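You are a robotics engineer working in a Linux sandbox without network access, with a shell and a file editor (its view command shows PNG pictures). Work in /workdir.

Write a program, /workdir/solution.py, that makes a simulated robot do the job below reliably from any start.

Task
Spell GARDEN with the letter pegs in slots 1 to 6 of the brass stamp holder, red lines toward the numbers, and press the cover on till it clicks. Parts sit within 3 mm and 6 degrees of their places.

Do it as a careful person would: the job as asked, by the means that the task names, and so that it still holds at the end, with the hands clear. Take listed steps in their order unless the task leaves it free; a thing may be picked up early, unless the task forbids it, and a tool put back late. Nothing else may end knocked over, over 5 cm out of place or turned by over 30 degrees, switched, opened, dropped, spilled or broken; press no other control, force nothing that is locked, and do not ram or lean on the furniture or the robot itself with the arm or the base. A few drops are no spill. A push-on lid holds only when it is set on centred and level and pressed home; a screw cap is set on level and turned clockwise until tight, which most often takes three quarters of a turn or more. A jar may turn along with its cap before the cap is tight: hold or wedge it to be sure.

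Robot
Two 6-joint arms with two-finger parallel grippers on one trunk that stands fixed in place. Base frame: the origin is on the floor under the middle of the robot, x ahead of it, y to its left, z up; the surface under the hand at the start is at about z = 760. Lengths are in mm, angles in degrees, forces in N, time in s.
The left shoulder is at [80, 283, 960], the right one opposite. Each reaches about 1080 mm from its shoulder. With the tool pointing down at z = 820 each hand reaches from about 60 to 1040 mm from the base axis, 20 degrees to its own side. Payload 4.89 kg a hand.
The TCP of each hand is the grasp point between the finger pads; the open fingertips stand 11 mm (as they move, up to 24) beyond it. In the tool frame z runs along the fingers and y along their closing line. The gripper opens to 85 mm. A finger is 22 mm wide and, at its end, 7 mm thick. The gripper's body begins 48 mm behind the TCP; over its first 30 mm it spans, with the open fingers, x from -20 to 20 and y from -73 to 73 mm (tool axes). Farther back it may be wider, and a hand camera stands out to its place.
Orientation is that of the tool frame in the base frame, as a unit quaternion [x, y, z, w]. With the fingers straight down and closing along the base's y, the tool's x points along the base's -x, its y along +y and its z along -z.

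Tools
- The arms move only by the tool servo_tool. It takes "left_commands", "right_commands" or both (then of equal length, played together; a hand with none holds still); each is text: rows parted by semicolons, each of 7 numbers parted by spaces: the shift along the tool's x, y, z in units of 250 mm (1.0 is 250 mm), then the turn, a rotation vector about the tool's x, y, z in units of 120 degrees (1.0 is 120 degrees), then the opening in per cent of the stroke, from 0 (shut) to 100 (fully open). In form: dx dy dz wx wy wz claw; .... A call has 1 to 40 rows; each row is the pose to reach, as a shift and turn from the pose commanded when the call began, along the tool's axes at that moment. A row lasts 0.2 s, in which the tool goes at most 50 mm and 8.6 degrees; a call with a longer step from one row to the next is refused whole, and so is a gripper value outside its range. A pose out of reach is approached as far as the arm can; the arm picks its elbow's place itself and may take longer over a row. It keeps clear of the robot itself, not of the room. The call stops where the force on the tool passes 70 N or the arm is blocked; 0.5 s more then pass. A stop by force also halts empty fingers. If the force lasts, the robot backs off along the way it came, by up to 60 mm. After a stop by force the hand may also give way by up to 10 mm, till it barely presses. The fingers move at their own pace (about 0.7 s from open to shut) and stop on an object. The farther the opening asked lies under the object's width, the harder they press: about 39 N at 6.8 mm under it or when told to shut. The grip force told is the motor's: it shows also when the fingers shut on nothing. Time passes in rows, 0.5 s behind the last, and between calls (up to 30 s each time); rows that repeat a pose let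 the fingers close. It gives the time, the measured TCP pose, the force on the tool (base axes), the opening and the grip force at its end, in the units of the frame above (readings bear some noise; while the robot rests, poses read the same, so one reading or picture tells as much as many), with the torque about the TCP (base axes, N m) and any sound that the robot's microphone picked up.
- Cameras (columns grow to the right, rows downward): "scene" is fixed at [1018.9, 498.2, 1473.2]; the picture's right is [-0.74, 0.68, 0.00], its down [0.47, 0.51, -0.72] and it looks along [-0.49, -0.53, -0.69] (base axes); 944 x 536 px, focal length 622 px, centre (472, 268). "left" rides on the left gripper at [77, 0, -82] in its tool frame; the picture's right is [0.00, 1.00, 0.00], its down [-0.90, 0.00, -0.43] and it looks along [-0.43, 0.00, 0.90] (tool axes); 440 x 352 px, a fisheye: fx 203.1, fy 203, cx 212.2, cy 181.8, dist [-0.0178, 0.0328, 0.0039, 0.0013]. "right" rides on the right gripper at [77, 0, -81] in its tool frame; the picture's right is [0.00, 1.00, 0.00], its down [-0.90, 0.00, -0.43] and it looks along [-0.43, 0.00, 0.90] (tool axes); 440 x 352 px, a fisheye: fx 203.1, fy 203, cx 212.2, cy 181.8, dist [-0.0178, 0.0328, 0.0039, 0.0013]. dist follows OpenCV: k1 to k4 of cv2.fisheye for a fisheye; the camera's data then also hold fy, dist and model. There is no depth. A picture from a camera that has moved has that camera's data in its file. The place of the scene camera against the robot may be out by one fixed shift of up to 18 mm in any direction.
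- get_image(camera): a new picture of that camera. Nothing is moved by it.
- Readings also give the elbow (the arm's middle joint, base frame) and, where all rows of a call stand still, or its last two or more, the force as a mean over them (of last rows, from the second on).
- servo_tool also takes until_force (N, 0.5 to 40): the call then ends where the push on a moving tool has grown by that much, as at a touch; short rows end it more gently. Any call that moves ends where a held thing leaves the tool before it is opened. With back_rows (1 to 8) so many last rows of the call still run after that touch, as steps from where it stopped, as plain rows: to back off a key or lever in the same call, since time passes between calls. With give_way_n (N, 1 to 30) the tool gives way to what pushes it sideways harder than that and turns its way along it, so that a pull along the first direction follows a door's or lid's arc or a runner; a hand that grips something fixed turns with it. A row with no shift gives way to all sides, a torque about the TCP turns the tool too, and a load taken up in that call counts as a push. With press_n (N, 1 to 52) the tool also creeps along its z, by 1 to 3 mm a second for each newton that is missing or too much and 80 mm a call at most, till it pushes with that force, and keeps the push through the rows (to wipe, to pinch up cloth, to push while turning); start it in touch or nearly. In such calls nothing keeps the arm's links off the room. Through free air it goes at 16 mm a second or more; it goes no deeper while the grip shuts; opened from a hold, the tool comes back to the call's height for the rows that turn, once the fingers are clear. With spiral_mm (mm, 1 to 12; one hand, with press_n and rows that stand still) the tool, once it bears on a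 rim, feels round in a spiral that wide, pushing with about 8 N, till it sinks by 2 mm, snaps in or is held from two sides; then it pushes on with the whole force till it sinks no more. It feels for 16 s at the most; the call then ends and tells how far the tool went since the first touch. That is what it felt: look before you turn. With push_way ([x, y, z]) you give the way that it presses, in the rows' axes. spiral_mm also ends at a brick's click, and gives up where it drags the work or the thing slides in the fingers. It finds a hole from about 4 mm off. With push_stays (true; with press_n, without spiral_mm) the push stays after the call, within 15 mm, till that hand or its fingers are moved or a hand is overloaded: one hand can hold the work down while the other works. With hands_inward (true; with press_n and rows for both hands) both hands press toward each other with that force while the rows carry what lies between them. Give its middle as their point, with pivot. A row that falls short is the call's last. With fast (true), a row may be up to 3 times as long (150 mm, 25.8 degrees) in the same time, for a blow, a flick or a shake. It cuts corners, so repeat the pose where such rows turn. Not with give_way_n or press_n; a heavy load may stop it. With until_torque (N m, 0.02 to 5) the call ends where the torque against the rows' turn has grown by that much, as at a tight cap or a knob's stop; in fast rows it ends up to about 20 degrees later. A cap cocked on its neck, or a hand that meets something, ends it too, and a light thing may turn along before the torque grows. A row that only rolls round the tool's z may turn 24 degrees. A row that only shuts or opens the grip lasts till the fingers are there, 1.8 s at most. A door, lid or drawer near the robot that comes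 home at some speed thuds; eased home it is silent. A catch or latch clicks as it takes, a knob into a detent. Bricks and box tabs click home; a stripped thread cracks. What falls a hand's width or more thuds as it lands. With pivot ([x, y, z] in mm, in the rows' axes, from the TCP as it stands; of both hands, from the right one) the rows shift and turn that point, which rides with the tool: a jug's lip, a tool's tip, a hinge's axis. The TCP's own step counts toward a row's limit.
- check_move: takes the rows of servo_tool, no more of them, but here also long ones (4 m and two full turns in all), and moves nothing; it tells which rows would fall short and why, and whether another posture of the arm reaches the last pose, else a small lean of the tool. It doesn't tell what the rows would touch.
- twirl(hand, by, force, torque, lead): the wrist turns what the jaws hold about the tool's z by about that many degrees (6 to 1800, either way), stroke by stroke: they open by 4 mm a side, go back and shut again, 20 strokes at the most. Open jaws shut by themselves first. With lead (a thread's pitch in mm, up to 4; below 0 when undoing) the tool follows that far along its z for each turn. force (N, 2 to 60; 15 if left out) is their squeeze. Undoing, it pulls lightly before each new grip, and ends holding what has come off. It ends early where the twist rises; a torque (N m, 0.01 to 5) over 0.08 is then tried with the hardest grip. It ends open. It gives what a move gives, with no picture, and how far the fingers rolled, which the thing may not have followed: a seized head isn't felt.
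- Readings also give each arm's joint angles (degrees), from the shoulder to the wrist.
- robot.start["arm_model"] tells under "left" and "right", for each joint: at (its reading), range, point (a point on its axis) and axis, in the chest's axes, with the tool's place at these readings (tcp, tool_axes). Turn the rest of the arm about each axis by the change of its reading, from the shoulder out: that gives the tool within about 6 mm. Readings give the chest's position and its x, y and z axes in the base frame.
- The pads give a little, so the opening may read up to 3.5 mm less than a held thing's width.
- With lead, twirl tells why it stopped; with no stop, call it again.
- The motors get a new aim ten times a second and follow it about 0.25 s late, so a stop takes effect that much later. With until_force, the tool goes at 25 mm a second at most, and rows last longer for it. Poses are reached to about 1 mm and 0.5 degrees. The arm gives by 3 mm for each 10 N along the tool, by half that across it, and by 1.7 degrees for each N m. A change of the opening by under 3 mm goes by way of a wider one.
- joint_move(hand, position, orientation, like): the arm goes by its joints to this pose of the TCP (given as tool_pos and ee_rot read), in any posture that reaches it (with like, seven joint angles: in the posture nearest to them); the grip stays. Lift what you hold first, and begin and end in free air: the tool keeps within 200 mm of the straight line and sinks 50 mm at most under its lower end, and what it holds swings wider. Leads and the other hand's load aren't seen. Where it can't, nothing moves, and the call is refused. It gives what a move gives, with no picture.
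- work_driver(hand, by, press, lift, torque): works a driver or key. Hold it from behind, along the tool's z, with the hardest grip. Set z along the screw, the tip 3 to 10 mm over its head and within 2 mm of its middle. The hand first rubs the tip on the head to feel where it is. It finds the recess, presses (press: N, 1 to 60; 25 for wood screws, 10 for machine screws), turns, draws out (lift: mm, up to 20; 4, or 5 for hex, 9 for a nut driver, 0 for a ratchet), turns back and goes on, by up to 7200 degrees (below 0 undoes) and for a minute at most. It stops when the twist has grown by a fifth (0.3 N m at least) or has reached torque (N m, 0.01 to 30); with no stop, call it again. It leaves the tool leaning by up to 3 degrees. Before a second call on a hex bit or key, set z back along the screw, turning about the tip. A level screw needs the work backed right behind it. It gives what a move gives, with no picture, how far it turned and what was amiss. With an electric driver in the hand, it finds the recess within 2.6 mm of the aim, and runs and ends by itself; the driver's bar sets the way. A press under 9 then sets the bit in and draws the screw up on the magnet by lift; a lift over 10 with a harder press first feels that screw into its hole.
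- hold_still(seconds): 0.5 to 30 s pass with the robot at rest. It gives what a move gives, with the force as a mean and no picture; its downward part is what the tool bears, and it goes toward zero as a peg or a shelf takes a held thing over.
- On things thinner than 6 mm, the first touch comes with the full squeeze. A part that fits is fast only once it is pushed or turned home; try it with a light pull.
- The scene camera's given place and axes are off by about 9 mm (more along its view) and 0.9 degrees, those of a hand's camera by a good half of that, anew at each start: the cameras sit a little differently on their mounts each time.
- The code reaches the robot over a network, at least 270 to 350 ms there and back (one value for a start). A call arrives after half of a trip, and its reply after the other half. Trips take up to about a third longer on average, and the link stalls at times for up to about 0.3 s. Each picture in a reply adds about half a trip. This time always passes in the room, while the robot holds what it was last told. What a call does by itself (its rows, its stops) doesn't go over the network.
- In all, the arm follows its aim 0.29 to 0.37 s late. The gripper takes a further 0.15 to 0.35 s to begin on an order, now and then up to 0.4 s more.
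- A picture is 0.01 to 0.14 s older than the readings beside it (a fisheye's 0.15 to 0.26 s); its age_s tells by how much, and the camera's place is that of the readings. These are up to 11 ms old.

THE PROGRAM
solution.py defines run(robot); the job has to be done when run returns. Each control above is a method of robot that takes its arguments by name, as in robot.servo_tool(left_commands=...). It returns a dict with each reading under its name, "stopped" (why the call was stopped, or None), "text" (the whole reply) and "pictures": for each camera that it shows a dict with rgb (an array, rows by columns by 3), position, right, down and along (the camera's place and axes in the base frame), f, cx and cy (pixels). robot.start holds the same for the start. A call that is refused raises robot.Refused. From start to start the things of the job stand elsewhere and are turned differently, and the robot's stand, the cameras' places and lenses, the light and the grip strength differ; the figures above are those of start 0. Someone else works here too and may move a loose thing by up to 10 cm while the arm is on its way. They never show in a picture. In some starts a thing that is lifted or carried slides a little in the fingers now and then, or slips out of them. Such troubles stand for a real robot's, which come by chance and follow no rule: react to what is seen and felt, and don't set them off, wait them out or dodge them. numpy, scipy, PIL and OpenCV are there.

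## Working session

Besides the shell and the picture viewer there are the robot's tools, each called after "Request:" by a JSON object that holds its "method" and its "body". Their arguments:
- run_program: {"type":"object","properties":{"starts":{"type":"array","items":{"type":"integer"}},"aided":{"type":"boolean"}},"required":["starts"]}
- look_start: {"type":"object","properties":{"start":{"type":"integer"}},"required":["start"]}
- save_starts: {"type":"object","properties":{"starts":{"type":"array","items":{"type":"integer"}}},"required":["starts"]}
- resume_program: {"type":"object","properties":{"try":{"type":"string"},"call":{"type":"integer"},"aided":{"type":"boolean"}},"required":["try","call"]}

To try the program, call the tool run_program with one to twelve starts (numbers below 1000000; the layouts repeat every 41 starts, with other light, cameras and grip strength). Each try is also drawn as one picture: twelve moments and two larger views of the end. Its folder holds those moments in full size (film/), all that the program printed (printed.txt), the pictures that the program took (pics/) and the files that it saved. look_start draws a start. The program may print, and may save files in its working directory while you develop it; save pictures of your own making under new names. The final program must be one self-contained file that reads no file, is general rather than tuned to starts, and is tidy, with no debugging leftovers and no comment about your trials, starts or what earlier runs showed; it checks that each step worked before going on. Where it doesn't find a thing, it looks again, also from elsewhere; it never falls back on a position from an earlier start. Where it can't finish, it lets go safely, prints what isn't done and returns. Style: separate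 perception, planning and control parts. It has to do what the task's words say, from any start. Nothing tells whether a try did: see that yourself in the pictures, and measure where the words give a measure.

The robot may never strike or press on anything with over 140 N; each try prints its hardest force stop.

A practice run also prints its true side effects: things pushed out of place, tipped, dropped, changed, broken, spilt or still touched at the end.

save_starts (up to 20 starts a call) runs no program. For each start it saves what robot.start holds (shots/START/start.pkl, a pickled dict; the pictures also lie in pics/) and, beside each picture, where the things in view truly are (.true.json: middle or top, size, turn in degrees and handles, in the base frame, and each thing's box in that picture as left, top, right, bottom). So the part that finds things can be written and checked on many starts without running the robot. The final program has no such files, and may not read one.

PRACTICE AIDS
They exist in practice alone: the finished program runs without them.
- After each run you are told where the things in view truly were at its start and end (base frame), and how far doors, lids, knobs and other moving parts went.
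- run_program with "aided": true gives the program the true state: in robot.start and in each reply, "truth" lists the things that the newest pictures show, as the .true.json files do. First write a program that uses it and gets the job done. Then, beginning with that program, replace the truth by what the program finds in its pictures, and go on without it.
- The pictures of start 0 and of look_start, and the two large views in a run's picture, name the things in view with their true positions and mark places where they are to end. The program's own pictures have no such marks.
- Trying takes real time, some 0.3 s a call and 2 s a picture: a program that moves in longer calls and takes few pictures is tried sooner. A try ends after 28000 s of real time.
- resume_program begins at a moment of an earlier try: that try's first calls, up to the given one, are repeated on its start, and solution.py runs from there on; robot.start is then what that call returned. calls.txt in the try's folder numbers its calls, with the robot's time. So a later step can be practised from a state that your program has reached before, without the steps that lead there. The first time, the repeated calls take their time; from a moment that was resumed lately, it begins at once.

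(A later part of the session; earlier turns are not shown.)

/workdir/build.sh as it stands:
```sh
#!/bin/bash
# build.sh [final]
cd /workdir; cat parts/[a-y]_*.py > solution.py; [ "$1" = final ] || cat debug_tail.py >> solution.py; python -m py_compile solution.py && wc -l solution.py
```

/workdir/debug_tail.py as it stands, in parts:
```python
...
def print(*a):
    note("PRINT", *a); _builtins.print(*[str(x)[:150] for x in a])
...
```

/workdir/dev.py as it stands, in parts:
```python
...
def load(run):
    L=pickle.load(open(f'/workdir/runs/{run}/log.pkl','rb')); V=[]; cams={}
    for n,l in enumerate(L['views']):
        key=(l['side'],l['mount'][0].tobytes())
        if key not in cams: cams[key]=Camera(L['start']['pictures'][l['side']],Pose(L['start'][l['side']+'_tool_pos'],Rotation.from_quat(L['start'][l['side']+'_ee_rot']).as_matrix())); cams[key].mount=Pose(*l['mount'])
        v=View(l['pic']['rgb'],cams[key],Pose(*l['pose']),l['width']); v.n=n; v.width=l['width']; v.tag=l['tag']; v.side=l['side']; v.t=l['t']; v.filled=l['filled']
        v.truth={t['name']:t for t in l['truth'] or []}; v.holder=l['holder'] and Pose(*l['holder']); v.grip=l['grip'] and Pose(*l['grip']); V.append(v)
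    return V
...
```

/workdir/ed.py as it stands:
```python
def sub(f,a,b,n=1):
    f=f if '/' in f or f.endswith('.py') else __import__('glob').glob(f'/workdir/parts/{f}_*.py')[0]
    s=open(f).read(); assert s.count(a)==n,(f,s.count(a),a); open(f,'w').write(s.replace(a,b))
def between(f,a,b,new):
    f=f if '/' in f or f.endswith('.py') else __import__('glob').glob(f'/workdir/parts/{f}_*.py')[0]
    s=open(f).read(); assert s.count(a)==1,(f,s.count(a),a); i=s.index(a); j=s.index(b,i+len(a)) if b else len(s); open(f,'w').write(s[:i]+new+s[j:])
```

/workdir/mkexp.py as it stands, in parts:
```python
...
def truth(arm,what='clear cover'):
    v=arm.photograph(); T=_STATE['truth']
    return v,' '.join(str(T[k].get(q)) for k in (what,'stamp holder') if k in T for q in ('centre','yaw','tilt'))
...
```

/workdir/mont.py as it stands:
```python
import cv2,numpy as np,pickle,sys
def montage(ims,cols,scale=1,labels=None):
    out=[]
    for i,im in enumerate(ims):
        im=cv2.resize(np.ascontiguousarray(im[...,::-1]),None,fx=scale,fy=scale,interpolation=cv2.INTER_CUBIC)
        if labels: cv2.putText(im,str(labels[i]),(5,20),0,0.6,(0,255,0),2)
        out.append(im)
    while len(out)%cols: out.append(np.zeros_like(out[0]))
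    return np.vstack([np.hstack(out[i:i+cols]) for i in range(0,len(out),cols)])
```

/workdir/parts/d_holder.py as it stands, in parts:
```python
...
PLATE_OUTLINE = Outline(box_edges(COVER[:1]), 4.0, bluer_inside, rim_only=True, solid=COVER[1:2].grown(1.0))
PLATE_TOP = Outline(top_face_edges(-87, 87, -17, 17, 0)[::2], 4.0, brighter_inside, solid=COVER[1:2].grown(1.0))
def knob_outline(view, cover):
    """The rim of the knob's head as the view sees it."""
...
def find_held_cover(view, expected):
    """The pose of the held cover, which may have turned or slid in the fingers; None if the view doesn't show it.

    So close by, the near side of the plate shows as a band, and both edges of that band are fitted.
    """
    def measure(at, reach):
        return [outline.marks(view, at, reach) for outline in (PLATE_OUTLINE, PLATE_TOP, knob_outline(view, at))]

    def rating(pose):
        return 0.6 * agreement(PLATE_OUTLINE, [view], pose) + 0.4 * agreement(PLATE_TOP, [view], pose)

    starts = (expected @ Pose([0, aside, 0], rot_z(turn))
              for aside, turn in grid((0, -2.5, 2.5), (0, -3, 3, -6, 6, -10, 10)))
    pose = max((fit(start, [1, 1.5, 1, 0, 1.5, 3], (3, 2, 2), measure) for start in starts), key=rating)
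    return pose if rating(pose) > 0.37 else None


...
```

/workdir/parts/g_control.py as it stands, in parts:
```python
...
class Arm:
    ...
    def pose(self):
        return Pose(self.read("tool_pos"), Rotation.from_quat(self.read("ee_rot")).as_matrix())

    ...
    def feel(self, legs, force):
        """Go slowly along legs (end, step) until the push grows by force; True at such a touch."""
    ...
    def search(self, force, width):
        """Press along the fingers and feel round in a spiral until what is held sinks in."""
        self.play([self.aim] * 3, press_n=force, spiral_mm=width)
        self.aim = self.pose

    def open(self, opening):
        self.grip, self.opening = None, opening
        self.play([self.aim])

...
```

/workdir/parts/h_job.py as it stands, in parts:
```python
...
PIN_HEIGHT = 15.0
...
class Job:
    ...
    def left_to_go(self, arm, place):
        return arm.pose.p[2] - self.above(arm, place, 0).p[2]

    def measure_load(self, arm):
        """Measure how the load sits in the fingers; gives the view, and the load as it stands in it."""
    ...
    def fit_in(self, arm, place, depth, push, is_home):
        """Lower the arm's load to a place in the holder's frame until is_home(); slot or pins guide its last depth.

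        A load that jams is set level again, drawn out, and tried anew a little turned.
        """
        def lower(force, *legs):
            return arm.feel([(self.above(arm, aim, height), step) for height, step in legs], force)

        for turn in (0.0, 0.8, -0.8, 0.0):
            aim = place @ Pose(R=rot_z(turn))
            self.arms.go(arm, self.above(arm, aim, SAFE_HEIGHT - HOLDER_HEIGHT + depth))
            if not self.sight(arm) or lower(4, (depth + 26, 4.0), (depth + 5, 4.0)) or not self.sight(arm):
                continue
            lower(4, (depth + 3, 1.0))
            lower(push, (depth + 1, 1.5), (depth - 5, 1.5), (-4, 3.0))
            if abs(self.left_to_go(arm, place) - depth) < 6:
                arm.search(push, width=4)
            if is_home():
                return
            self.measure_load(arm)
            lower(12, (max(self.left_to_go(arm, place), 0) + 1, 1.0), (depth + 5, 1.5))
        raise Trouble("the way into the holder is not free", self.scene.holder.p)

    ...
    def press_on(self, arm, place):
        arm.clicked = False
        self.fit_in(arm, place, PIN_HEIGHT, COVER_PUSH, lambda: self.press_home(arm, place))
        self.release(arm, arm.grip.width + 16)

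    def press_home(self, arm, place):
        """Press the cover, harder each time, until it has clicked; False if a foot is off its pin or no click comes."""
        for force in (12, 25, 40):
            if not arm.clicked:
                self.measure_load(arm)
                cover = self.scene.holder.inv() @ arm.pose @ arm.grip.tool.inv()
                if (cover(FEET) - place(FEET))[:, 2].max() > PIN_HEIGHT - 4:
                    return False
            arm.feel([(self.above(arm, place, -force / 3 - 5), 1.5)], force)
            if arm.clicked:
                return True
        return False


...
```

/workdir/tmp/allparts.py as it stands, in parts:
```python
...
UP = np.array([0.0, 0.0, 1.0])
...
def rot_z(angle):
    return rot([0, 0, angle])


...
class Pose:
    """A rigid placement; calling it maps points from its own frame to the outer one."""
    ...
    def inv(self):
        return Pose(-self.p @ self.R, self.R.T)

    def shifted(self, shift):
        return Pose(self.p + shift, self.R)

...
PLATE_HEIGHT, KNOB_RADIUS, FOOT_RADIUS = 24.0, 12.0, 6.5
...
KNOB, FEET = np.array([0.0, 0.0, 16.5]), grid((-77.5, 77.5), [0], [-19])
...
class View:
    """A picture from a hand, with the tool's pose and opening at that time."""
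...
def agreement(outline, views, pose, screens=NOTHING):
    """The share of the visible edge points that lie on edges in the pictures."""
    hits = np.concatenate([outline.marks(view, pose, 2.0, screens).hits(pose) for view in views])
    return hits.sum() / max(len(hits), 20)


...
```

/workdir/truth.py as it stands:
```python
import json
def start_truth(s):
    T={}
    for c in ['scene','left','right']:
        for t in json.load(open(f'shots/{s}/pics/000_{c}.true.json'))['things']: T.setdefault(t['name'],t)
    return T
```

```bash
cd /workdir && python - <<'E'
from ed import *
sub('h','''            if abs(self.left_to_go(arm, place) - depth) < 6:
                arm.search(push, width=4)
            if is_home():
                return
            self.measure_load(arm)
            lower(12, (max(self.left_to_go(arm, place), 0) + 1, 1.0), (depth + 5, 1.5))
''','''            stuck = abs(self.left_to_go(arm, place) - depth) < 6
            for _ in range(3):
                if stuck:
                    arm.search(push, width=4)
                if is_home():
                    return
                self.measure_load(arm)
                stuck = lower(push, (max(self.left_to_go(arm, place), 0) + 1, 1.0), (depth + 5, 1.5))
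                if not stuck:
                    break
''')
sub('h','''        A load that jams is set level again, drawn out, and tried anew a little turned.
''','''        A load that doesn't go in is set level, drawn out, and tried anew a little turned. One that holds against
        being drawn out is felt in again instead, for it would lift the holder.
''')
E
cat > tmp/c8.py <<'E'
from dev import *
L=pickle.load(open('runs/039_start1026/log.pkl','rb')); ref=load('037_start1026')[55]
for n in (1,2,4,7,8):
    l=L['views'][n]; v=View(l['pic']['rgb'],ref.camera,Pose(*l['pose']),l['width']); exp=v.tool@Pose(*l['grip']).inv()
    p=find_held_cover(v,exp)
    if p: print(n,p.p,'%.2f %.2f %.2f'%(agreement(PLATE_OUTLINE,[v],p),agreement(PLATE_TOP,[v],p),agreement(knob_outline(v,p),[v],p)))
    else: print(n,None)
E
PYTHONPATH=.:$PYTHONPATH python tmp/c8.py
```

```text
1 [624.71   5.11 812.72] 0.89 0.38 0.45
2 [624.88   4.89 812.53] 0.85 0.49 0.35
4 [627.15   5.29 858.35] 0.77 0.77 0.50
7 [611.63  27.97 858.25] 0.53 0.14 0.25
8 None
```

```bash
cd /workdir && sed -i 's/rating(pose) > 0.37/rating(pose) > 0.4/' parts/d_holder.py && cat > tmp/b9.py <<'E'
def body(job,arm):
    sc=job.scene
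    cover=sc.holder.inv()@arm.pose@arm.grip.tool.inv()
    place=Pose(PLATE_HEIGHT*UP,rot_z(180*(abs(cover.yaw)>90)))
    real=find_held_cover; off=Pose(OFF[:3],rot_z(OFF[3]))
    globals()['find_held_cover']=lambda v,e:real(v,e@off.inv())@off
    t0=_STATE['t']; job.press_on(arm,place)
    print(OFF,arm.clicked,'%.0f s'%(_STATE['t']-t0),truth(arm)[1])
OFF=[1.0,-1.0,-2.0,3.0]
E
python mkexp.py 037_start1026 56 tmp/b9.py
```

```text
2082 solution.py
```

Request:
{"method": "resume_program", "body": {"try": "036_start1026", "call": 162, "aided": true}}

```text
start 1026: the program crashed; ended at 579 s after 68 calls; force stops 0; side effects: wd cover is still touched; picture: runs/043_start1026/film.png
truly, at the start (base frame, mm): stamp holder middle [626.0, 8.0, 777.0], turned 173.0 degrees; letter g peg middle [587.0, 297.0, 786.0], turned 111.0 degrees; letter a peg middle [548.0, 264.0, 786.0], turned -88.0 degrees; letter r peg middle [537.0, -250.0, 786.0], turned -9.0 degrees; letter d peg middle [551.0, 146.0, 786.0], turned 0.0 degrees; letter e peg middle [677.0, 303.0, 786.0], turned 103.0 degrees; letter n peg middle [725.0, -266.0, 786.0], turned -143.0 degrees; clear cover middle [597.0, -353.0, 789.0], turned 156.0 degrees; letter b peg middle [575.0, -240.0, 786.0], turned 93.0 degrees; second letter board middle [630.0, -240.0, 764.0], turned -90.0 degrees; letter t peg middle [621.0, 234.0, 786.0], turned -1.0 degrees; first letter board middle [628.0, 203.0, 764.0], turned -85.0 degrees; letter s peg middle [686.0, 205.0, 786.0], turned 180.0 degrees; square acrylic block middle [802.0, -172.0, 770.0], turned -77.0 degrees; long lettering stamp middle [802.0, -172.0, 764.0], turned 103.0 degrees; ink pad lid middle [864.0, -278.0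, 766.0], turned -4.0 degrees
truly, at the end (base frame, mm): stamp holder middle [620.0, 12.0, 777.0], turned 172.0 degrees; letter g peg middle [674.0, 1.0, 779.0], turned 172.0 degrees; letter a peg middle [652.0, 4.0, 779.0], turned 172.0 degrees; letter r peg middle [630.0, 8.0, 779.0], turned 172.0 degrees; letter d peg middle [609.0, 11.0, 779.0], turned 172.0 degrees; letter e peg middle [587.0, 14.0, 779.0], turned 172.0 degrees; letter n peg middle [566.0, 17.0, 779.0], turned 172.0 degrees; clear cover middle [620.0, 3.0, 861.0], turned 165.0 degrees; first letter board middle [628.0, 203.0, 764.0], turned -85.0 degrees; letter s peg middle [686.0, 205.0, 786.0], turned 180.0 degrees; letter t peg middle [621.0, 234.0, 786.0], turned -1.0 degrees; letter b peg middle [575.0, -240.0, 786.0], turned 93.0 degrees; second letter board middle [630.0, -240.0, 764.0], turned -90.0 degrees; pink ledger card middle [866.0, 33.0, 763.0], turned -82.0 degrees; square acrylic block middle [802.0, -172.0, 770.0], turned -77.0 degrees; long lettering stamp middle [802.0, -172.0, 764.0], turned 103.0 degrees
Traceback (most recent call last):
  File "solution.py", line 2078, in run
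    try: _run(_Proxy(robot))
         ~~~~^^^^^^^^^^^^^^^
  File "solution.py", line 2096, in _exp
    body(job,arm)
    ~~~~^^^^^^^^^
  File "solution.py", line 2107, in body
    t0=_STATE['t']; job.press_on(arm,place)
                    ~~~~~~~~~~~~^^^^^^^^^^^
  File "solution.py", line 2027, in g
    try: r = f(*a, **k)
             ~^^^^^^^^^
  File "solution.py", line 1978, in press_on
    self.fit_in(arm, place, PIN_HEIGHT, COVER_PUSH, lambda: self.press_home(arm, place))
    ~~~~~~~~~~~^^^^^^^^^^^^^^^^^^^^^^^^^^^^^^^^^^^^^^^^^^^^^^^^^^^^^^^^^^^^^^^^^^^^^^^^^
  File "solution.py", line 2027, in g
    try: r = f(*a, **k)
             ~^^^^^^^^^
  File "solution.py", line 1854, in fit_in
    self.arms.go(arm, self.above(arm, aim, SAFE_HEIGHT - HOLDER_HEIGHT + depth))
    ~~~~~~~~~~~~^^^^^^^^^^^^^^^^^^^^^^^^^^^^^^^^^^^^^^^^^^^^^^^^^^^^^^^^^^^^^^^^
  File "solution.py", line 1534, in go
    arm.travel(goal, self.scene.table + TRAVEL_HEIGHT)
    ~~~~~~~~~~^^^^^^^^^^^^^^^^^^^^^^^^^^^^^^^^^^^^^^^^
  File "solution.py", line 1458, in travel
    raise Trouble(f"the {self.side} arm fell short of {goal.p.round()}")
<run_path>.Trouble: the right arm fell short of [623.   7. 885.]
```

```bash
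cd /workdir && grep -v "letter . peg" runs/043_start1026/notes.txt | cut -c1-260 | tail -32; sed -i 's/^OFF=.*/OFF=[-1.5,2.0,1.0,-2.5]/' tmp/b9.py; python mkexp.py 037_start1026 56 tmp/b9.py
```

```text
 576.4      . right 20 {'until_force': 3.0} [619.5   6.1 828.3] err [ -3.76  -1.29 -21.91] F [-2.8, 0.6, 0.6] M [0.03, -0.01, 0.02] w 23.2 36.3 ['stopped in row 4 (right hand): the force on the tool changed by as much as was asked; the commanded pose now l']
 579.0        TRUE clear cover [620.0, 3.0, 861.0] yaw 165.0 tilt 1 [836.0, 887.0]
 579.0  Traceback (most recent call last):
  File "solution.py", line 2078, in run
    try: _run(_Proxy(robot))
         ~~~~^^^^^^^^^^^^^^^
  File "solution.py", line 2096, in _exp
    body(job,arm)
    ~~~~^^^^^^^^^
  File "solution.py", line 2107, in body
    t0=_STATE['t']; job.press_on(arm,place)
                    ~~~~~~~~~~~~^^^^^^^^^^^
  File "solution.py", line 2027, in g
    try: r = f(*a, **k)
             ~^^^^^^^^^
  File "solution.py", line 1978, in press_on
    self.fit_in(arm, place, PIN_HEIGHT, COVER_PUSH, lambda: self.press_home(arm, place))
    ~~~~~~~~~~~^^^^^^^^^^^^^^^^^^^^^^^^^^^^^^^^^^^^^^^^^^^^^^^^^^^^^^^^^^^^^^^^^^^^^^^^^
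  File "solution.py", line 2027, in g
    try: r = f(*a, **k)
             ~^^^^^^^^^
  File "solution.py", line 1854, in fit_in
    self.arms.go(arm, self.above(arm, aim, SAFE_HEIGHT - HOLDER_HEIGHT + depth))
    ~~~~~~~~~~~~^^^^^^^^^^^^^^^^^^^^^^^^^^^^^^^^^^^^^^^^^^^^^^^^^^^^^^^^^^^^^^^^
  File "solution.py", line 1534, in go
    arm.travel(goal, self.scene.table + TRAVEL_HEIGHT)
    ~~~~~~~~~~^^^^^^^^^^^^^^^^^^^^^^^^^^^^^^^^^^^^^^^^
  File "solution.py", line 1458, in travel
    raise Trouble(f"the {self.side} arm fell short of {goal.p.round()}")
<run_path>.Trouble: the right arm fell short of [623.   7. 885.]

 579.0  END real 237 cpu 15
2082 solution.py
```

Request:
{"method": "resume_program", "body": {"try": "036_start1026", "call": 162, "aided": true}}

```text
start 1026: the program ran to its end; ended at 423 s after 13 calls; force stops 0; side effects: none; picture: runs/044_start1026/film.png
truly, at the start (base frame, mm): stamp holder middle [626.0, 8.0, 777.0], turned 173.0 degrees; letter g peg middle [587.0, 297.0, 786.0], turned 111.0 degrees; letter a peg middle [548.0, 264.0, 786.0], turned -88.0 degrees; letter r peg middle [537.0, -250.0, 786.0], turned -9.0 degrees; letter d peg middle [551.0, 146.0, 786.0], turned 0.0 degrees; letter e peg middle [677.0, 303.0, 786.0], turned 103.0 degrees; letter n peg middle [725.0, -266.0, 786.0], turned -143.0 degrees; clear cover middle [597.0, -353.0, 789.0], turned 156.0 degrees; letter b peg middle [575.0, -240.0, 786.0], turned 93.0 degrees; second letter board middle [630.0, -240.0, 764.0], turned -90.0 degrees; letter t peg middle [621.0, 234.0, 786.0], turned -1.0 degrees; first letter board middle [628.0, 203.0, 764.0], turned -85.0 degrees; letter s peg middle [686.0, 205.0, 786.0], turned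 180.0 degrees; square acrylic block middle [802.0, -172.0, 770.0], turned -77.0 degrees; long lettering stamp middle [802.0, -172.0, 764.0], turned 103.0 degrees; ink pad lid middle [864.0, -278.0, 766.0], turned -4.0 degrees
truly, at the end (base frame, mm): stamp holder middle [625.0, 8.0, 777.0], turned 173.0 degrees; letter g peg middle [679.0, -1.0, 779.0], turned 173.0 degrees; letter a peg middle [658.0, 1.0, 779.0], turned 173.0 degrees; letter r peg middle [636.0, 4.0, 779.0], turned 173.0 degrees; letter d peg middle [614.0, 6.0, 779.0], turned 173.0 degrees; letter e peg middle [592.0, 9.0, 779.0], turned 173.0 degrees; letter n peg middle [570.0, 12.0, 779.0], turned 173.0 degrees; clear cover middle [625.0, 5.0, 805.0], turned 173.0 degrees; first letter board middle [628.0, 203.0, 764.0], turned -85.0 degrees; letter s peg middle [686.0, 205.0, 786.0], turned 180.0 degrees; letter t peg middle [621.0, 234.0, 786.0], turned -1.0 degrees; pink ledger card middle [866.0, 33.0, 763.0], turned -82.0 degrees; letter b peg middle [575.0, -240.0, 786.0], turned 93.0 degrees; second letter board middle [630.0, -240.0, 764.0], turned -90.0 degrees; square acrylic block middle [802.0, -172.0, 770.0], turned -77.0 degrees; long lettering stamp middle [802.0, -172.0, 764.0], turned 103.0 degrees
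[-1.5, 2.0, 1.0, -2.5] True 33 s [625.0, 5.0, 805.0] 173.0 0 [625.0, 8.0, 777.0] 173.0 0
```

```bash
cd /workdir && grep -v "letter . peg" runs/043_start1026/notes.txt | grep -v "  view" | cut -c1-235 | sed "s/'stopped in row/'st/; s/(right hand)//; s/the right tool went since the first touch//" | head -75
```

```text
 389.7  > press_on [right <[ 0.  0. 24.] yaw 0.0 z[0. 0. 1.]>]
 389.7   > fit_in [right <[ 0.  0. 24.] yaw 0.0 z[0. 0. 1.]> 15.00 3.00]
 391.9        TRUE clear cover [626.0, 6.0, 859.0] yaw 172.0 tilt 1 [833.0, 885.0]
 391.9    < find_held_cover <[626.64   5.78 857.69] yaw 171.7 z[0.01 0.   1.  ]> cpu 0.5
 391.9    < track_holder <[626.06   5.37 779.81] yaw 173.3 z[0. 0. 1.]> cpu 0.0
 396.0        TRUE clear cover [626.0, 5.0, 826.0] yaw 171.0 tilt 2 [801.0, 852.0]
 396.0      . right 9 {'until_force': 4} [625.8   4.9 856.7] err [-0.32  0.13 -0.82] F [-0.6, -0.1, 0.2] M [0.02, 0.02, 0.02] w 24.1 35.8 []
 396.0    < find_held_cover <[626.49   4.74 826.04] yaw 170.5 z[-0.01  0.01  1.  ]> cpu 0.4
 396.0    < track_holder <[625.97   4.99 779.81] yaw 173.2 z[0. 0. 1.]> cpu 0.0
 398.7        TRUE clear cover [626.0, 4.0, 824.0] yaw 170.0 tilt 2 [799.0, 850.0]
 398.7      . right 3 {'until_force': 4} [625.7   4.3 854.5] err [-0.65  0.53  0.02] F [0.2, -1.0, -0.1] M [0.0, -0.01, 0.02] w 24.1 35.8 []
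 400.9        TRUE clear cover [627.0, 3.0, 820.0] yaw 170.0 tilt 2 [795.0, 846.0]
 400.9      . right 11 {'until_force': 3.0} [627.3   3.3 850.2] err [ 0.95 -0.47 17.72] F [-0.9, -0.5, 1.3] M [0.03, -0.06, 0.01] w 24.1 35.9 ['st 6 : the force on the tool changed by as much as was asked; the c
 410.5        TRUE clear cover [626.0, 0.0, 807.0] yaw 169.0 tilt 3 [779.0, 835.0]
 410.5      . right 3 {'press_n': 3.0, 'spiral_mm': 4} [627.    0.4 837.1] err [  0.65  -3.37 -13.1 ] F [0.0, 0.6, 1.2] M [0.0, -0.04, 0.0] w 24.1 35.4 [': [0.2, -3.1, -13.2]', 'st 3
 410.5    < find_held_cover <[626.34   0.03 805.73] yaw 168.8 z[ 0.02 -0.    1.  ]> cpu 0.5
 413.8        TRUE clear cover [626.0, 1.0, 806.0] yaw 169.0 tilt 4 [779.0, 832.0]
 413.8      . right 7 {'until_force': 12} [626.2   1.5 835.9] err [-0.48 -2.78  7.72] F [-1.6, -0.2, 1.0] M [0.0, -0.07, 0.06] w 24.1 35.8 ['st 6 : the force on the tool changed by as much as was asked; the comm
 413.8    < find_held_cover <[625.54   0.84 804.28] yaw 169.3 z[0. 0. 1.]> cpu 0.5
 417.6      . right 9 {'until_force': 25} [626.1   1.7 835.5] err [-1.26 -2.75 11.4 ] F [-1.3, -0.6, 0.1] M [0.03, -0.09, -0.08] w 24.1 35.9 ['st 9 : the force on the tool changed by as much as was asked; the co
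 417.6    < find_held_cover <[625.12   0.82 803.72] yaw 169.2 z[-0.  0.  1.]> cpu 0.4
 422.1        TRUE clear cover [626.0, 1.0, 805.0] yaw 169.0 tilt 3 [779.0, 831.0]
 422.1      . right 11 {'until_force': 40} [626.3   3.7 829.8] err [-1.56 -0.91 10.54] F [-9.0, -8.5, 24.3] M [-0.14, 0.06, 0.06] w 23.4 36.3 []
 422.1    < find_held_cover <[623.86  -1.13 799.26] yaw 168.3 z[ 0.03 -0.    1.  ]> cpu 0.5
 424.5      . right 32 {'until_force': 3.0} [626.3   3.5 829.7] err [ -1.71  -5.25 -26.71] F [-1.4, -1.1, -0.7] M [-0.03, -0.14, 0.03] w 23.4 36.1 ['st 3 : the force on the tool changed by as much as was asked; 
 438.4        TRUE stamp holder [625.0, 9.0, 777.0] yaw 173.0 tilt 0 [760.0, 795.0]
 438.4        TRUE clear cover [622.0, -5.0, 805.0] yaw 165.0 tilt 2 [779.0, 831.0]
 438.4      . right 3 {'press_n': 3.0, 'spiral_mm': 4} [622.3  -4.1 829.1] err [-4.  -7.6 -0.6] F [5.2, -2.1, 2.8] M [-0.07, 0.04, 0.05] w 23.4 36.2 [': [-4.3, -7.4, -0.4]']
 438.4    < find_held_cover <[619.24  -7.15 799.84] yaw 164.3 z[0.01 0.   1.  ]> cpu 0.5
 442.0        TRUE clear cover [624.0, 1.0, 805.0] yaw 169.0 tilt 1 [780.0, 830.0]
 442.0      . right 9 {'until_force': 12} [624.2   3.2 829.3] err [-4.99 -3.82  3.18] F [0.2, -1.0, 0.9] M [-0.01, -0.02, 0.06] w 23.4 35.1 ['st 8 : the force on the tool changed by as much as was asked; the com
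 442.0    < find_held_cover <[622.63   0.67 803.04] yaw 168.6 z[-0.01  0.01  1.  ]> cpu 0.5
 445.6        TRUE clear cover [624.0, 2.0, 805.0] yaw 169.0 tilt 3 [779.0, 831.0]
 445.6      . right 7 {'until_force': 25} [624.4   4.6 829.1] err [-4.14 -1.61 10.36] F [-1.2, -0.2, 2.6] M [0.06, -0.01, -0.02] w 23.4 35.9 ['st 7 : the force on the tool changed by as much as was asked; the co
 445.6    < find_held_cover <[623.15   1.58 803.57] yaw 168.7 z[-0.01  0.01  1.  ]> cpu 0.4
 450.1      . right 11 {'until_force': 40} [624.8   4.9 828.9] err [-3.31 -1.78 15.88] F [-5.4, -0.4, 2.4] M [0.03, -0.3, -0.08] w 23.4 35.5 ['st 11 : the force on the tool changed by as much as was asked; the c
 450.1    < find_held_cover <[624.24   1.64 803.83] yaw 168.4 z[0.   0.01 1.  ]> cpu 0.5
 452.8        TRUE clear cover [624.0, 3.0, 806.0] yaw 168.0 tilt 2 [780.0, 831.0]
 452.8      . right 20 {'until_force': 3.0} [625.1   5.3 829.3] err [ -2.08  -1.5  -21.62] F [-0.2, 1.1, 0.3] M [0.01, -0.06, -0.06] w 23.4 35.7 ['st 4 : the force on the tool changed by as much as was asked; th
 470.2        TRUE stamp holder [622.0, 9.0, 777.0] yaw 173.0 tilt 0 [760.0, 795.0]
 470.2        TRUE clear cover [621.0, 0.0, 805.0] yaw 169.0 tilt 1 [780.0, 831.0]
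 470.2      . right 3 {'press_n': 3.0, 'spiral_mm': 4} [621.2   2.7 828.8] err [-5.98 -4.1  -0.5 ] F [-0.1, 0.1, 2.5] M [-0.02, -0.2, -0.04] w 23.4 36.0 [': [-4.1, -2.5, -0.3]']
 470.2    < find_held_cover <[620.4    0.13 804.04] yaw 169.0 z[-0.01  0.01  1.  ]> cpu 0.5
 473.1      . right 7 {'until_force': 12} [621.4   3.2 828.7] err [-6.27 -3.07  7.12] F [0.0, 0.6, 1.1] M [-0.02, -0.09, -0.01] w 23.4 35.5 ['st 5 : the force on the tool changed by as much as was asked; the com
 473.1    < find_held_cover <[621.28   0.57 804.2 ] yaw 168.9 z[0.   0.01 1.  ]> cpu 0.5
 476.7      . right 9 {'until_force': 25} [621.6   4.2 828.7] err [-5.21 -2.06 11.7 ] F [-3.3, 0.8, 0.3] M [-0.03, -0.04, 0.04] w 23.4 36.4 ['st 8 : the force on the tool changed by as much as was asked; the com
 476.7    < find_held_cover <[621.59   1.23 803.89] yaw 169.0 z[0.01 0.01 1.  ]> cpu 0.5
 481.2      . right 12 {'until_force': 40} [621.6   4.2 828.7] err [-5.02 -2.32 16.38] F [-3.2, 1.5, 2.0] M [0.05, -0.05, 0.03] w 23.4 36.1 ['st 12 : the force on the tool changed by as much as was asked; the co
 481.2    < find_held_cover <[621.62   1.43 804.29] yaw 169.2 z[0.   0.01 1.  ]> cpu 0.5
 483.7      . right 20 {'until_force': 3.0} [621.8   3.6 828.8] err [ -4.85  -2.75 -21.44] F [-3.1, -0.3, 2.5] M [-0.03, -0.05, 0.04] w 23.4 35.8 ['st 3 : the force on the tool changed by as much as was asked; t
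 486.4        TRUE clear cover [628.0, 4.0, 859.0] yaw 171.0 tilt 1 [834.0, 884.0]
 486.4    < find_held_cover <[628.12   3.28 857.82] yaw 171.0 z[0. 0. 1.]> cpu 0.5
 486.4    < track_holder <[622.3    6.05 779.81] yaw 173.3 z[0. 0. 1.]> cpu 0.1
 490.7        TRUE clear cover [623.0, 5.0, 826.0] yaw 171.0 tilt 1 [801.0, 852.0]
 490.7      . right 10 {'until_force': 4} [623.2   7.6 850. ] err [ 0.11 -0.12 -0.6 ] F [-0.2, -0.7, -0.4] M [0.0, 0.0, -0.01] w 23.4 35.6 []
 490.7    < find_held_cover <[623.2    5.05 825.65] yaw 170.9 z[-0.  0.  1.]> cpu 0.5
 490.7    < track_holder <[621.81   5.82 779.81] yaw 173.2 z[0. 0. 1.]> cpu 0.0
 493.6        TRUE clear cover [623.0, 4.0, 824.0] yaw 171.0 tilt 1 [799.0, 850.0]
 493.6      . right 3 {'until_force': 4} [622.9   6.5 847.8] err [ 0.18 -0.61 -0.37] F [0.4, -0.1, -0.3] M [-0.01, -0.04, 0.01] w 23.4 35.7 []
 495.7        TRUE clear cover [623.0, 4.0, 820.0] yaw 171.0 tilt 0 [795.0, 845.0]
 495.7      . right 11 {'until_force': 3.0} [623.2   6.6 843.5] err [ 0.48 -0.51 17.33] F [0.1, -0.2, 0.4] M [-0.01, -0.04, -0.03] w 23.4 35.7 ['st 6 : the force on the tool changed by as much as was asked; the 
 503.2        TRUE clear cover [622.0, 1.0, 808.0] yaw 169.0 tilt 3 [780.0, 837.0]
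 503.2      . right 3 {'press_n': 3.0, 'spiral_mm': 4} [623.    3.6 831.7] err [  0.28  -3.51 -11.8 ] F [0.9, 0.2, 0.6] M [0.02, -0.04, 0.02] w 23.4 36.3 [': [-0.4, -3.1, -12.3]', 'stopped in ro
 503.2    < find_held_cover <[622.03   0.68 807.22] yaw 169.1 z[0.03 0.01 1.  ]> cpu 0.5
 506.5        TRUE clear cover [622.0, 1.0, 807.0] yaw 170.0 tilt 2 [780.0, 833.0]
 506.5      . right 8 {'until_force': 12} [622.5   4.2 830. ] err [-0.21 -3.08  8.65] F [-3.1, -0.2, 1.3] M [-0.07, -0.17, 0.0] w 23.4 35.7 ['st 6 : the force on the tool changed by as much as was asked; the com
 506.5    < find_held_cover <[621.62   1.25 805.3 ] yaw 169.6 z[0.02 0.01 1.  ]> cpu 0.5
 510.4      . right 9 {'until_force': 25} [622.1   4.7 829. ] err [-0.98 -2.62 11.77] F [-4.4, -2.7, 1.5] M [-0.09, -0.1, -0.03] w 23.4 35.8 ['st 9 : the force on the tool changed by as much as was asked; the co
 510.4    < find_held_cover <[621.51   1.78 804.46] yaw 169.2 z[0.   0.01 1.  ]> cpu 0.5
 514.9      . right 12 {'until_force': 40} [622.1   4.8 828.5] err [-1.05 -2.43 16.44] F [-14.8, -13.9, 37.9] M [-0.49, -0.2, -0.19] w 23.4 35.7 []
 514.9    < find_held_cover <[621.9    1.8  804.02] yaw 169.1 z[0.   0.01 1.  ]> cpu 0.5
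 517.6      . right 17 {'until_force': 3.0} [622.    4.9 828.5] err [ -0.7   -2.42 -21.84] F [-5.9, -2.6, 2.3] M [-0.1, -0.09, 0.12] w 23.4 35.8 ['st 4 : the force on the tool changed by as much as was asked; th
 531.0        TRUE clear cover [619.0, -5.0, 806.0] yaw 163.0 tilt 1 [780.0, 832.0]
 531.0      . right 3 {'press_n': 3.0, 'spiral_mm': 4} [619.3  -2.2 829.4] err [-3.4  -9.52  0.9 ] F [-0.7, -0.6, 0.4] M [-0.02, 0.0, 0.03] w 23.2 35.7 [': [-2.8, -7.1, 0.9]']
 531.0    < find_held_cover <[618.15  -4.78 804.81] yaw 163.2 z[0.   0.01 1.  ]> cpu 0.5
```

```bash
cd /workdir && python - <<'E'
from ed import *
sub('h','''                self.measure_load(arm)
                stuck = lower(push, (max(self.left_to_go(arm, place), 0) + 1, 1.0), (depth + 5, 1.5))
''','''                self.measure_load(arm)
                lower(push, (max(self.left_to_go(arm, place), 0) + 1, 1.0))
                stuck = arm.feel([(arm.aim.shifted((depth + 3) * UP), 1.5)], push)
''')
sub('h','for turn in (0.0, 0.8, -0.8, 0.0):','for turn in (0.0, 1.3, -1.3, 0.0):')
sub('h','''                if (cover(FEET) - place(FEET))[:, 2].max() > PIN_HEIGHT - 4:
''','''                if (np.abs(cover(FEET) - place(FEET)) > [4, 4, PIN_HEIGHT - 4]).any():
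''')
E
sed -i 's/^OFF=.*/OFF=[1.0,-1.0,-2.0,3.0]/' tmp/b9.py; python mkexp.py 037_start1026 56 tmp/b9.py
```

```text
2083 solution.py
```

Request:
{"method": "resume_program", "body": {"try": "036_start1026", "call": 162, "aided": true}}

```text
start 1026: the program crashed; ended at 556 s after 60 calls; force stops 0; side effects: wd cover is still touched; picture: runs/045_start1026/film.png
truly, at the start (base frame, mm): stamp holder middle [626.0, 8.0, 777.0], turned 173.0 degrees; letter g peg middle [587.0, 297.0, 786.0], turned 111.0 degrees; letter a peg middle [548.0, 264.0, 786.0], turned -88.0 degrees; letter r peg middle [537.0, -250.0, 786.0], turned -9.0 degrees; letter d peg middle [551.0, 146.0, 786.0], turned 0.0 degrees; letter e peg middle [677.0, 303.0, 786.0], turned 103.0 degrees; letter n peg middle [725.0, -266.0, 786.0], turned -143.0 degrees; clear cover middle [597.0, -353.0, 789.0], turned 156.0 degrees; letter b peg middle [575.0, -240.0, 786.0], turned 93.0 degrees; second letter board middle [630.0, -240.0, 764.0], turned -90.0 degrees; letter t peg middle [621.0, 234.0, 786.0], turned -1.0 degrees; first letter board middle [628.0, 203.0, 764.0], turned -85.0 degrees; letter s peg middle [686.0, 205.0, 786.0], turned 180.0 degrees; square acrylic block middle [802.0, -172.0, 770.0], turned -77.0 degrees; long lettering stamp middle [802.0, -172.0, 764.0], turned 103.0 degrees; ink pad lid middle [864.0, -278.0, 766.0], turned -4.0 degrees
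truly, at the end (base frame, mm): stamp holder middle [629.0, 8.0, 777.0], turned 175.0 degrees; letter g peg middle [683.0, 1.0, 779.0], turned 176.0 degrees; letter a peg middle [661.0, 2.0, 779.0], turned 175.0 degrees; letter r peg middle [639.0, 4.0, 779.0], turned 175.0 degrees; letter d peg middle [617.0, 6.0, 779.0], turned 175.0 degrees; letter e peg middle [596.0, 8.0, 779.0], turned 176.0 degrees; letter n peg middle [574.0, 10.0, 779.0], turned 175.0 degrees; clear cover middle [628.0, 1.0, 824.0], turned 171.0 degrees; first letter board middle [628.0, 203.0, 764.0], turned -85.0 degrees; letter s peg middle [686.0, 205.0, 786.0], turned 180.0 degrees; letter t peg middle [621.0, 234.0, 786.0], turned -1.0 degrees; pink ledger card middle [866.0, 33.0, 763.0], turned -82.0 degrees; letter b peg middle [575.0, -240.0, 786.0], turned 93.0 degrees; second letter board middle [630.0, -240.0, 764.0], turned -90.0 degrees; square acrylic block middle [802.0, -172.0, 770.0], turned -77.0 degrees; long lettering stamp middle [802.0, -172.0, 764.0], turned 103.0 degrees
Traceback (most recent call last):
  File "solution.py", line 2079, in run
    try: _run(_Proxy(robot))
         ~~~~^^^^^^^^^^^^^^^
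  File "solution.py", line 2097, in _exp
    body(job,arm)
    ~~~~^^^^^^^^^
  File "solution.py", line 2108, in body
    t0=_STATE['t']; job.press_on(arm,place)
                    ~~~~~~~~~~~~^^^^^^^^^^^
  File "solution.py", line 2028, in g
    try: r = f(*a, **k)
             ~^^^^^^^^^
  File "solution.py", line 1979, in press_on
    self.fit_in(arm, place, PIN_HEIGHT, COVER_PUSH, lambda: self.press_home(arm, place))
    ~~~~~~~~~~~^^^^^^^^^^^^^^^^^^^^^^^^^^^^^^^^^^^^^^^^^^^^^^^^^^^^^^^^^^^^^^^^^^^^^^^^^
  File "solution.py", line 2028, in g
    try: r = f(*a, **k)
             ~^^^^^^^^^
  File "solution.py", line 1870, in fit_in
    raise Trouble("the way into the holder is not free", self.scene.holder.p)
<run_path>.Trouble: the way into the holder is not free
```

```bash
cd /workdir && grep -v "letter . peg" runs/045_start1026/notes.txt | grep -E "TRUE|spiral|PRINT" | cut -c1-200 | sed "s/'stopped in row/'st/; s/(right hand)//; s/the right tool went since the first touch//" | head -50
```

```text
 392.0        TRUE clear cover [627.0, 6.0, 859.0] yaw 172.0 tilt 1 [834.0, 885.0]
 396.0        TRUE clear cover [626.0, 5.0, 827.0] yaw 171.0 tilt 2 [801.0, 853.0]
 398.8        TRUE clear cover [627.0, 4.0, 824.0] yaw 170.0 tilt 2 [798.0, 851.0]
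 400.9        TRUE clear cover [627.0, 4.0, 821.0] yaw 170.0 tilt 1 [795.0, 847.0]
 413.5        TRUE clear cover [626.0, 0.0, 806.0] yaw 169.0 tilt 2 [780.0, 833.0]
 413.5      . right 3 {'press_n': 3.0, 'spiral_mm': 4} [626.5   0.3 836.1] err [ -0.65  -3.46 -14.5 ] F [-0.2, 0.7, -1.8] M [-0.02, -0.01, -0.04] w 24.1 35.9 ['the right tool went since the first touc
 420.8        TRUE clear cover [626.0, 1.0, 825.0] yaw 170.0 tilt 2 [799.0, 851.0]
 422.9        TRUE clear cover [627.0, 3.0, 862.0] yaw 172.0 tilt 2 [837.0, 888.0]
 427.1        TRUE clear cover [628.0, 5.0, 827.0] yaw 172.0 tilt 2 [801.0, 854.0]
 429.8        TRUE clear cover [627.0, 4.0, 825.0] yaw 172.0 tilt 2 [798.0, 852.0]
 432.0        TRUE clear cover [628.0, 5.0, 820.0] yaw 172.0 tilt 1 [795.0, 845.0]
 447.0        TRUE clear cover [628.0, 5.0, 807.0] yaw 174.0 tilt 1 [780.0, 834.0]
 447.0      . right 3 {'press_n': 3.0, 'spiral_mm': 4} [628.5   4.7 836.8] err [  0.62  -0.03 -13.2 ] F [0.1, 1.0, -0.7] M [0.07, -0.06, 0.07] w 23.6 36.2 [': 
 454.3        TRUE clear cover [629.0, 5.0, 826.0] yaw 173.0 tilt 1 [800.0, 852.0]
 456.5        TRUE clear cover [628.0, 4.0, 862.0] yaw 170.0 tilt 1 [836.0, 889.0]
 460.6        TRUE clear cover [629.0, 5.0, 827.0] yaw 168.0 tilt 1 [801.0, 854.0]
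 463.3        TRUE clear cover [629.0, 5.0, 825.0] yaw 168.0 tilt 1 [799.0, 851.0]
 465.5        TRUE clear cover [630.0, 4.0, 821.0] yaw 169.0 tilt 1 [795.0, 847.0]
 480.8        TRUE clear cover [627.0, 0.0, 808.0] yaw 168.0 tilt 5 [779.0, 837.0]
 480.8      . right 3 {'press_n': 3.0, 'spiral_mm': 4} [628.4   1.2 837.1] err [ -0.88  -2.4  -13.6 ] F [0.2, -0.4, -0.8] M [0.01, -0.07, 0.04] w 23.6 35.5 [':
 484.8        TRUE clear cover [627.0, 2.0, 809.0] yaw 169.0 tilt 6 [780.0, 837.0]
 488.1        TRUE clear cover [628.0, 2.0, 827.0] yaw 169.0 tilt 6 [799.0, 855.0]
 490.4        TRUE clear cover [629.0, 4.0, 862.0] yaw 170.0 tilt 6 [835.0, 890.0]
 494.5        TRUE clear cover [629.0, 4.0, 829.0] yaw 170.0 tilt 6 [801.0, 856.0]
 497.4        TRUE clear cover [628.0, 4.0, 825.0] yaw 170.0 tilt 6 [798.0, 852.0]
 499.8        TRUE clear cover [628.0, 4.0, 820.0] yaw 170.0 tilt 6 [793.0, 847.0]
 506.2        TRUE clear cover [628.0, 2.0, 809.0] yaw 169.0 tilt 7 [779.0, 839.0]
 506.2      . right 3 {'press_n': 3.0, 'spiral_mm': 4} [628.9   2.9 838.1] err [  0.77  -2.39 -11.  ] F [0.0, -0.4, 0.6] M [0.02, -0.07, -0.01] w 23.6 35.9 [':
 510.2        TRUE clear cover [628.0, 3.0, 810.0] yaw 169.0 tilt 8 [781.0, 839.0]
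 511.8        TRUE clear cover [628.0, 2.0, 811.0] yaw 170.0 tilt 7 [783.0, 839.0]
 519.9        TRUE clear cover [628.0, 2.0, 809.0] yaw 170.0 tilt 8 [779.0, 838.0]
 519.9      . right 3 {'press_n': 3.0, 'spiral_mm': 4} [629.    4.6 837.5] err [ 0.4   0.26 -2.6 ] F [-0.2, 0.6, 1.8] M [0.1, -0.03, 0.0] w 23.6 35.3 [': [0.9,
 534.7        TRUE stamp holder [628.0, 9.0, 778.0] yaw 174.0 tilt 1 [760.0, 795.0]
 534.7        TRUE clear cover [628.0, 2.0, 807.0] yaw 170.0 tilt 6 [780.0, 834.0]
 536.5        TRUE clear cover [628.0, 2.0, 809.0] yaw 170.0 tilt 6 [781.0, 836.0]
 548.5        TRUE stamp holder [629.0, 8.0, 777.0] yaw 175.0 tilt 0 [760.0, 795.0]
 548.5        TRUE clear cover [628.0, 0.0, 806.0] yaw 171.0 tilt 1 [780.0, 832.0]
 548.5      . right 3 {'press_n': 3.0, 'spiral_mm': 4} [627.3   1.3 831.2] err [-1.01 -3.46 -2.7 ] F [0.5, 0.3, -0.2] M [0.04, 0.03, 0.07] w 23.7 36.2 [': [-0.
 552.3        TRUE clear cover [628.0, 1.0, 807.0] yaw 171.0 tilt 2 [779.0, 834.0]
 555.7        TRUE clear cover [628.0, 1.0, 824.0] yaw 171.0 tilt 2 [797.0, 851.0]
```

```bash
cd /workdir && python - <<'E'
from ed import *
sub('h','''                if (np.abs(cover(FEET) - place(FEET)) > [4, 4, PIN_HEIGHT - 4]).any():
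''','''                if (cover(FEET) - place(FEET))[:, 2].max() > PIN_HEIGHT - 4:
''')
sub('h','for force in (12, 25, 40):','for force in (12, 25):')
sub('h','"""Press the cover, harder each time, until it has clicked; False if a foot is off its pin or no click comes."""','"""Press the cover until it has clicked; False if a foot stands on top of its pin or no click comes."""')
E
python mkexp.py 037_start1026 56 tmp/b9.py; sed -n '/def fit_in/,/# ---- The pegs/p;/def press_on/,$p' parts/h_job.py
```

```text
2083 solution.py
    def fit_in(self, arm, place, depth, push, is_home):
        """Lower the arm's load to a place in the holder's frame until is_home(); slot or pins guide its last depth.

        A load that doesn't go in is set level, drawn out, and tried anew a little turned. One that holds against
        being drawn out is felt in again instead, for it would lift the holder.
        """
        def lower(force, *legs):
            return arm.feel([(self.above(arm, aim, height), step) for height, step in legs], force)

        for turn in (0.0, 1.3, -1.3, 0.0):
            aim = place @ Pose(R=rot_z(turn))
            self.arms.go(arm, self.above(arm, aim, SAFE_HEIGHT - HOLDER_HEIGHT + depth))
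            if not self.sight(arm) or lower(4, (depth + 26, 4.0), (depth + 5, 4.0)) or not self.sight(arm):
                continue
            lower(4, (depth + 3, 1.0))
            lower(push, (depth + 1, 1.5), (depth - 5, 1.5), (-4, 3.0))
            stuck = abs(self.left_to_go(arm, place) - depth) < 6
            for _ in range(3):
                if stuck:
                    arm.search(push, width=4)
                if is_home():
                    return
                self.measure_load(arm)
                lower(push, (max(self.left_to_go(arm, place), 0) + 1, 1.0))
                stuck = arm.feel([(arm.aim.shifted((depth + 3) * UP), 1.5)], push)
                if not stuck:
                    break
        raise Trouble("the way into the holder is not free", self.scene.holder.p)

    # ---- The pegs
    def press_on(self, arm, place):
        arm.clicked = False
        self.fit_in(arm, place, PIN_HEIGHT, COVER_PUSH, lambda: self.press_home(arm, place))
        self.release(arm, arm.grip.width + 16)

    def press_home(self, arm, place):
        """Press the cover until it has clicked; False if a foot stands on top of its pin or no click comes."""
        for force in (12, 25):
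            if not arm.clicked:
                self.measure_load(arm)
                cover = self.scene.holder.inv() @ arm.pose @ arm.grip.tool.inv()
                if (cover(FEET) - place(FEET))[:, 2].max() > PIN_HEIGHT - 4:
                    return False
            arm.feel([(self.above(arm, place, -force / 3 - 5), 1.5)], force)
            if arm.clicked:
                return True
        return False


def run(robot):
    job = Job(robot)
    try:
        job.do()
    finally:
        job.finish()
```

Request:
{"method": "resume_program", "body": {"try": "036_start1026", "call": 162, "aided": true}}

```text
start 1026: the program ran to its end; ended at 580 s after 68 calls; force stops 0; side effects: none; picture: runs/046_start1026/film.png
truly, at the start (base frame, mm): stamp holder middle [626.0, 8.0, 777.0], turned 173.0 degrees; letter g peg middle [587.0, 297.0, 786.0], turned 111.0 degrees; letter a peg middle [548.0, 264.0, 786.0], turned -88.0 degrees; letter r peg middle [537.0, -250.0, 786.0], turned -9.0 degrees; letter d peg middle [551.0, 146.0, 786.0], turned 0.0 degrees; letter e peg middle [677.0, 303.0, 786.0], turned 103.0 degrees; letter n peg middle [725.0, -266.0, 786.0], turned -143.0 degrees; clear cover middle [597.0, -353.0, 789.0], turned 156.0 degrees; letter b peg middle [575.0, -240.0, 786.0], turned 93.0 degrees; second letter board middle [630.0, -240.0, 764.0], turned -90.0 degrees; letter t peg middle [621.0, 234.0, 786.0], turned -1.0 degrees; first letter board middle [628.0, 203.0, 764.0], turned -85.0 degrees; letter s peg middle [686.0, 205.0, 786.0], turned 180.0 degrees; square acrylic block middle [802.0, -172.0, 770.0], turned -77.0 degrees; long lettering stamp middle [802.0, -172.0, 764.0], turned 103.0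 degrees; ink pad lid middle [864.0, -278.0, 766.0], turned -4.0 degrees
truly, at the end (base frame, mm): stamp holder middle [630.0, 12.0, 777.0], turned 173.0 degrees; letter g peg middle [684.0, 3.0, 779.0], turned 173.0 degrees; letter a peg middle [662.0, 6.0, 779.0], turned 173.0 degrees; letter r peg middle [640.0, 8.0, 779.0], turned 174.0 degrees; letter d peg middle [619.0, 11.0, 779.0], turned 174.0 degrees; letter e peg middle [597.0, 13.0, 779.0], turned 174.0 degrees; letter n peg middle [575.0, 15.0, 779.0], turned 173.0 degrees; clear cover middle [630.0, 9.0, 805.0], turned 173.0 degrees; first letter board middle [628.0, 203.0, 764.0], turned -85.0 degrees; letter s peg middle [686.0, 205.0, 786.0], turned 180.0 degrees; letter t peg middle [621.0, 234.0, 786.0], turned -1.0 degrees; pink ledger card middle [866.0, 33.0, 763.0], turned -82.0 degrees; letter b peg middle [575.0, -240.0, 786.0], turned 93.0 degrees; square acrylic block middle [802.0, -172.0, 770.0], turned -77.0 degrees; second letter board middle [630.0, -240.0, 764.0], turned -90.0 degrees; long lettering stamp middle [802.0, -172.0, 764.0], turned 103.0 degrees
[1.0, -1.0, -2.0, 3.0] True 189 s [630.0, 9.0, 805.0] 173.0 0 [630.0, 12.0, 777.0] 173.0 0
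```

```bash
cd /workdir && ./build.sh && cp -r parts tmp/parts_047 && awk 'length>120' parts/*.py | head
```

```text
2083 solution.py
```

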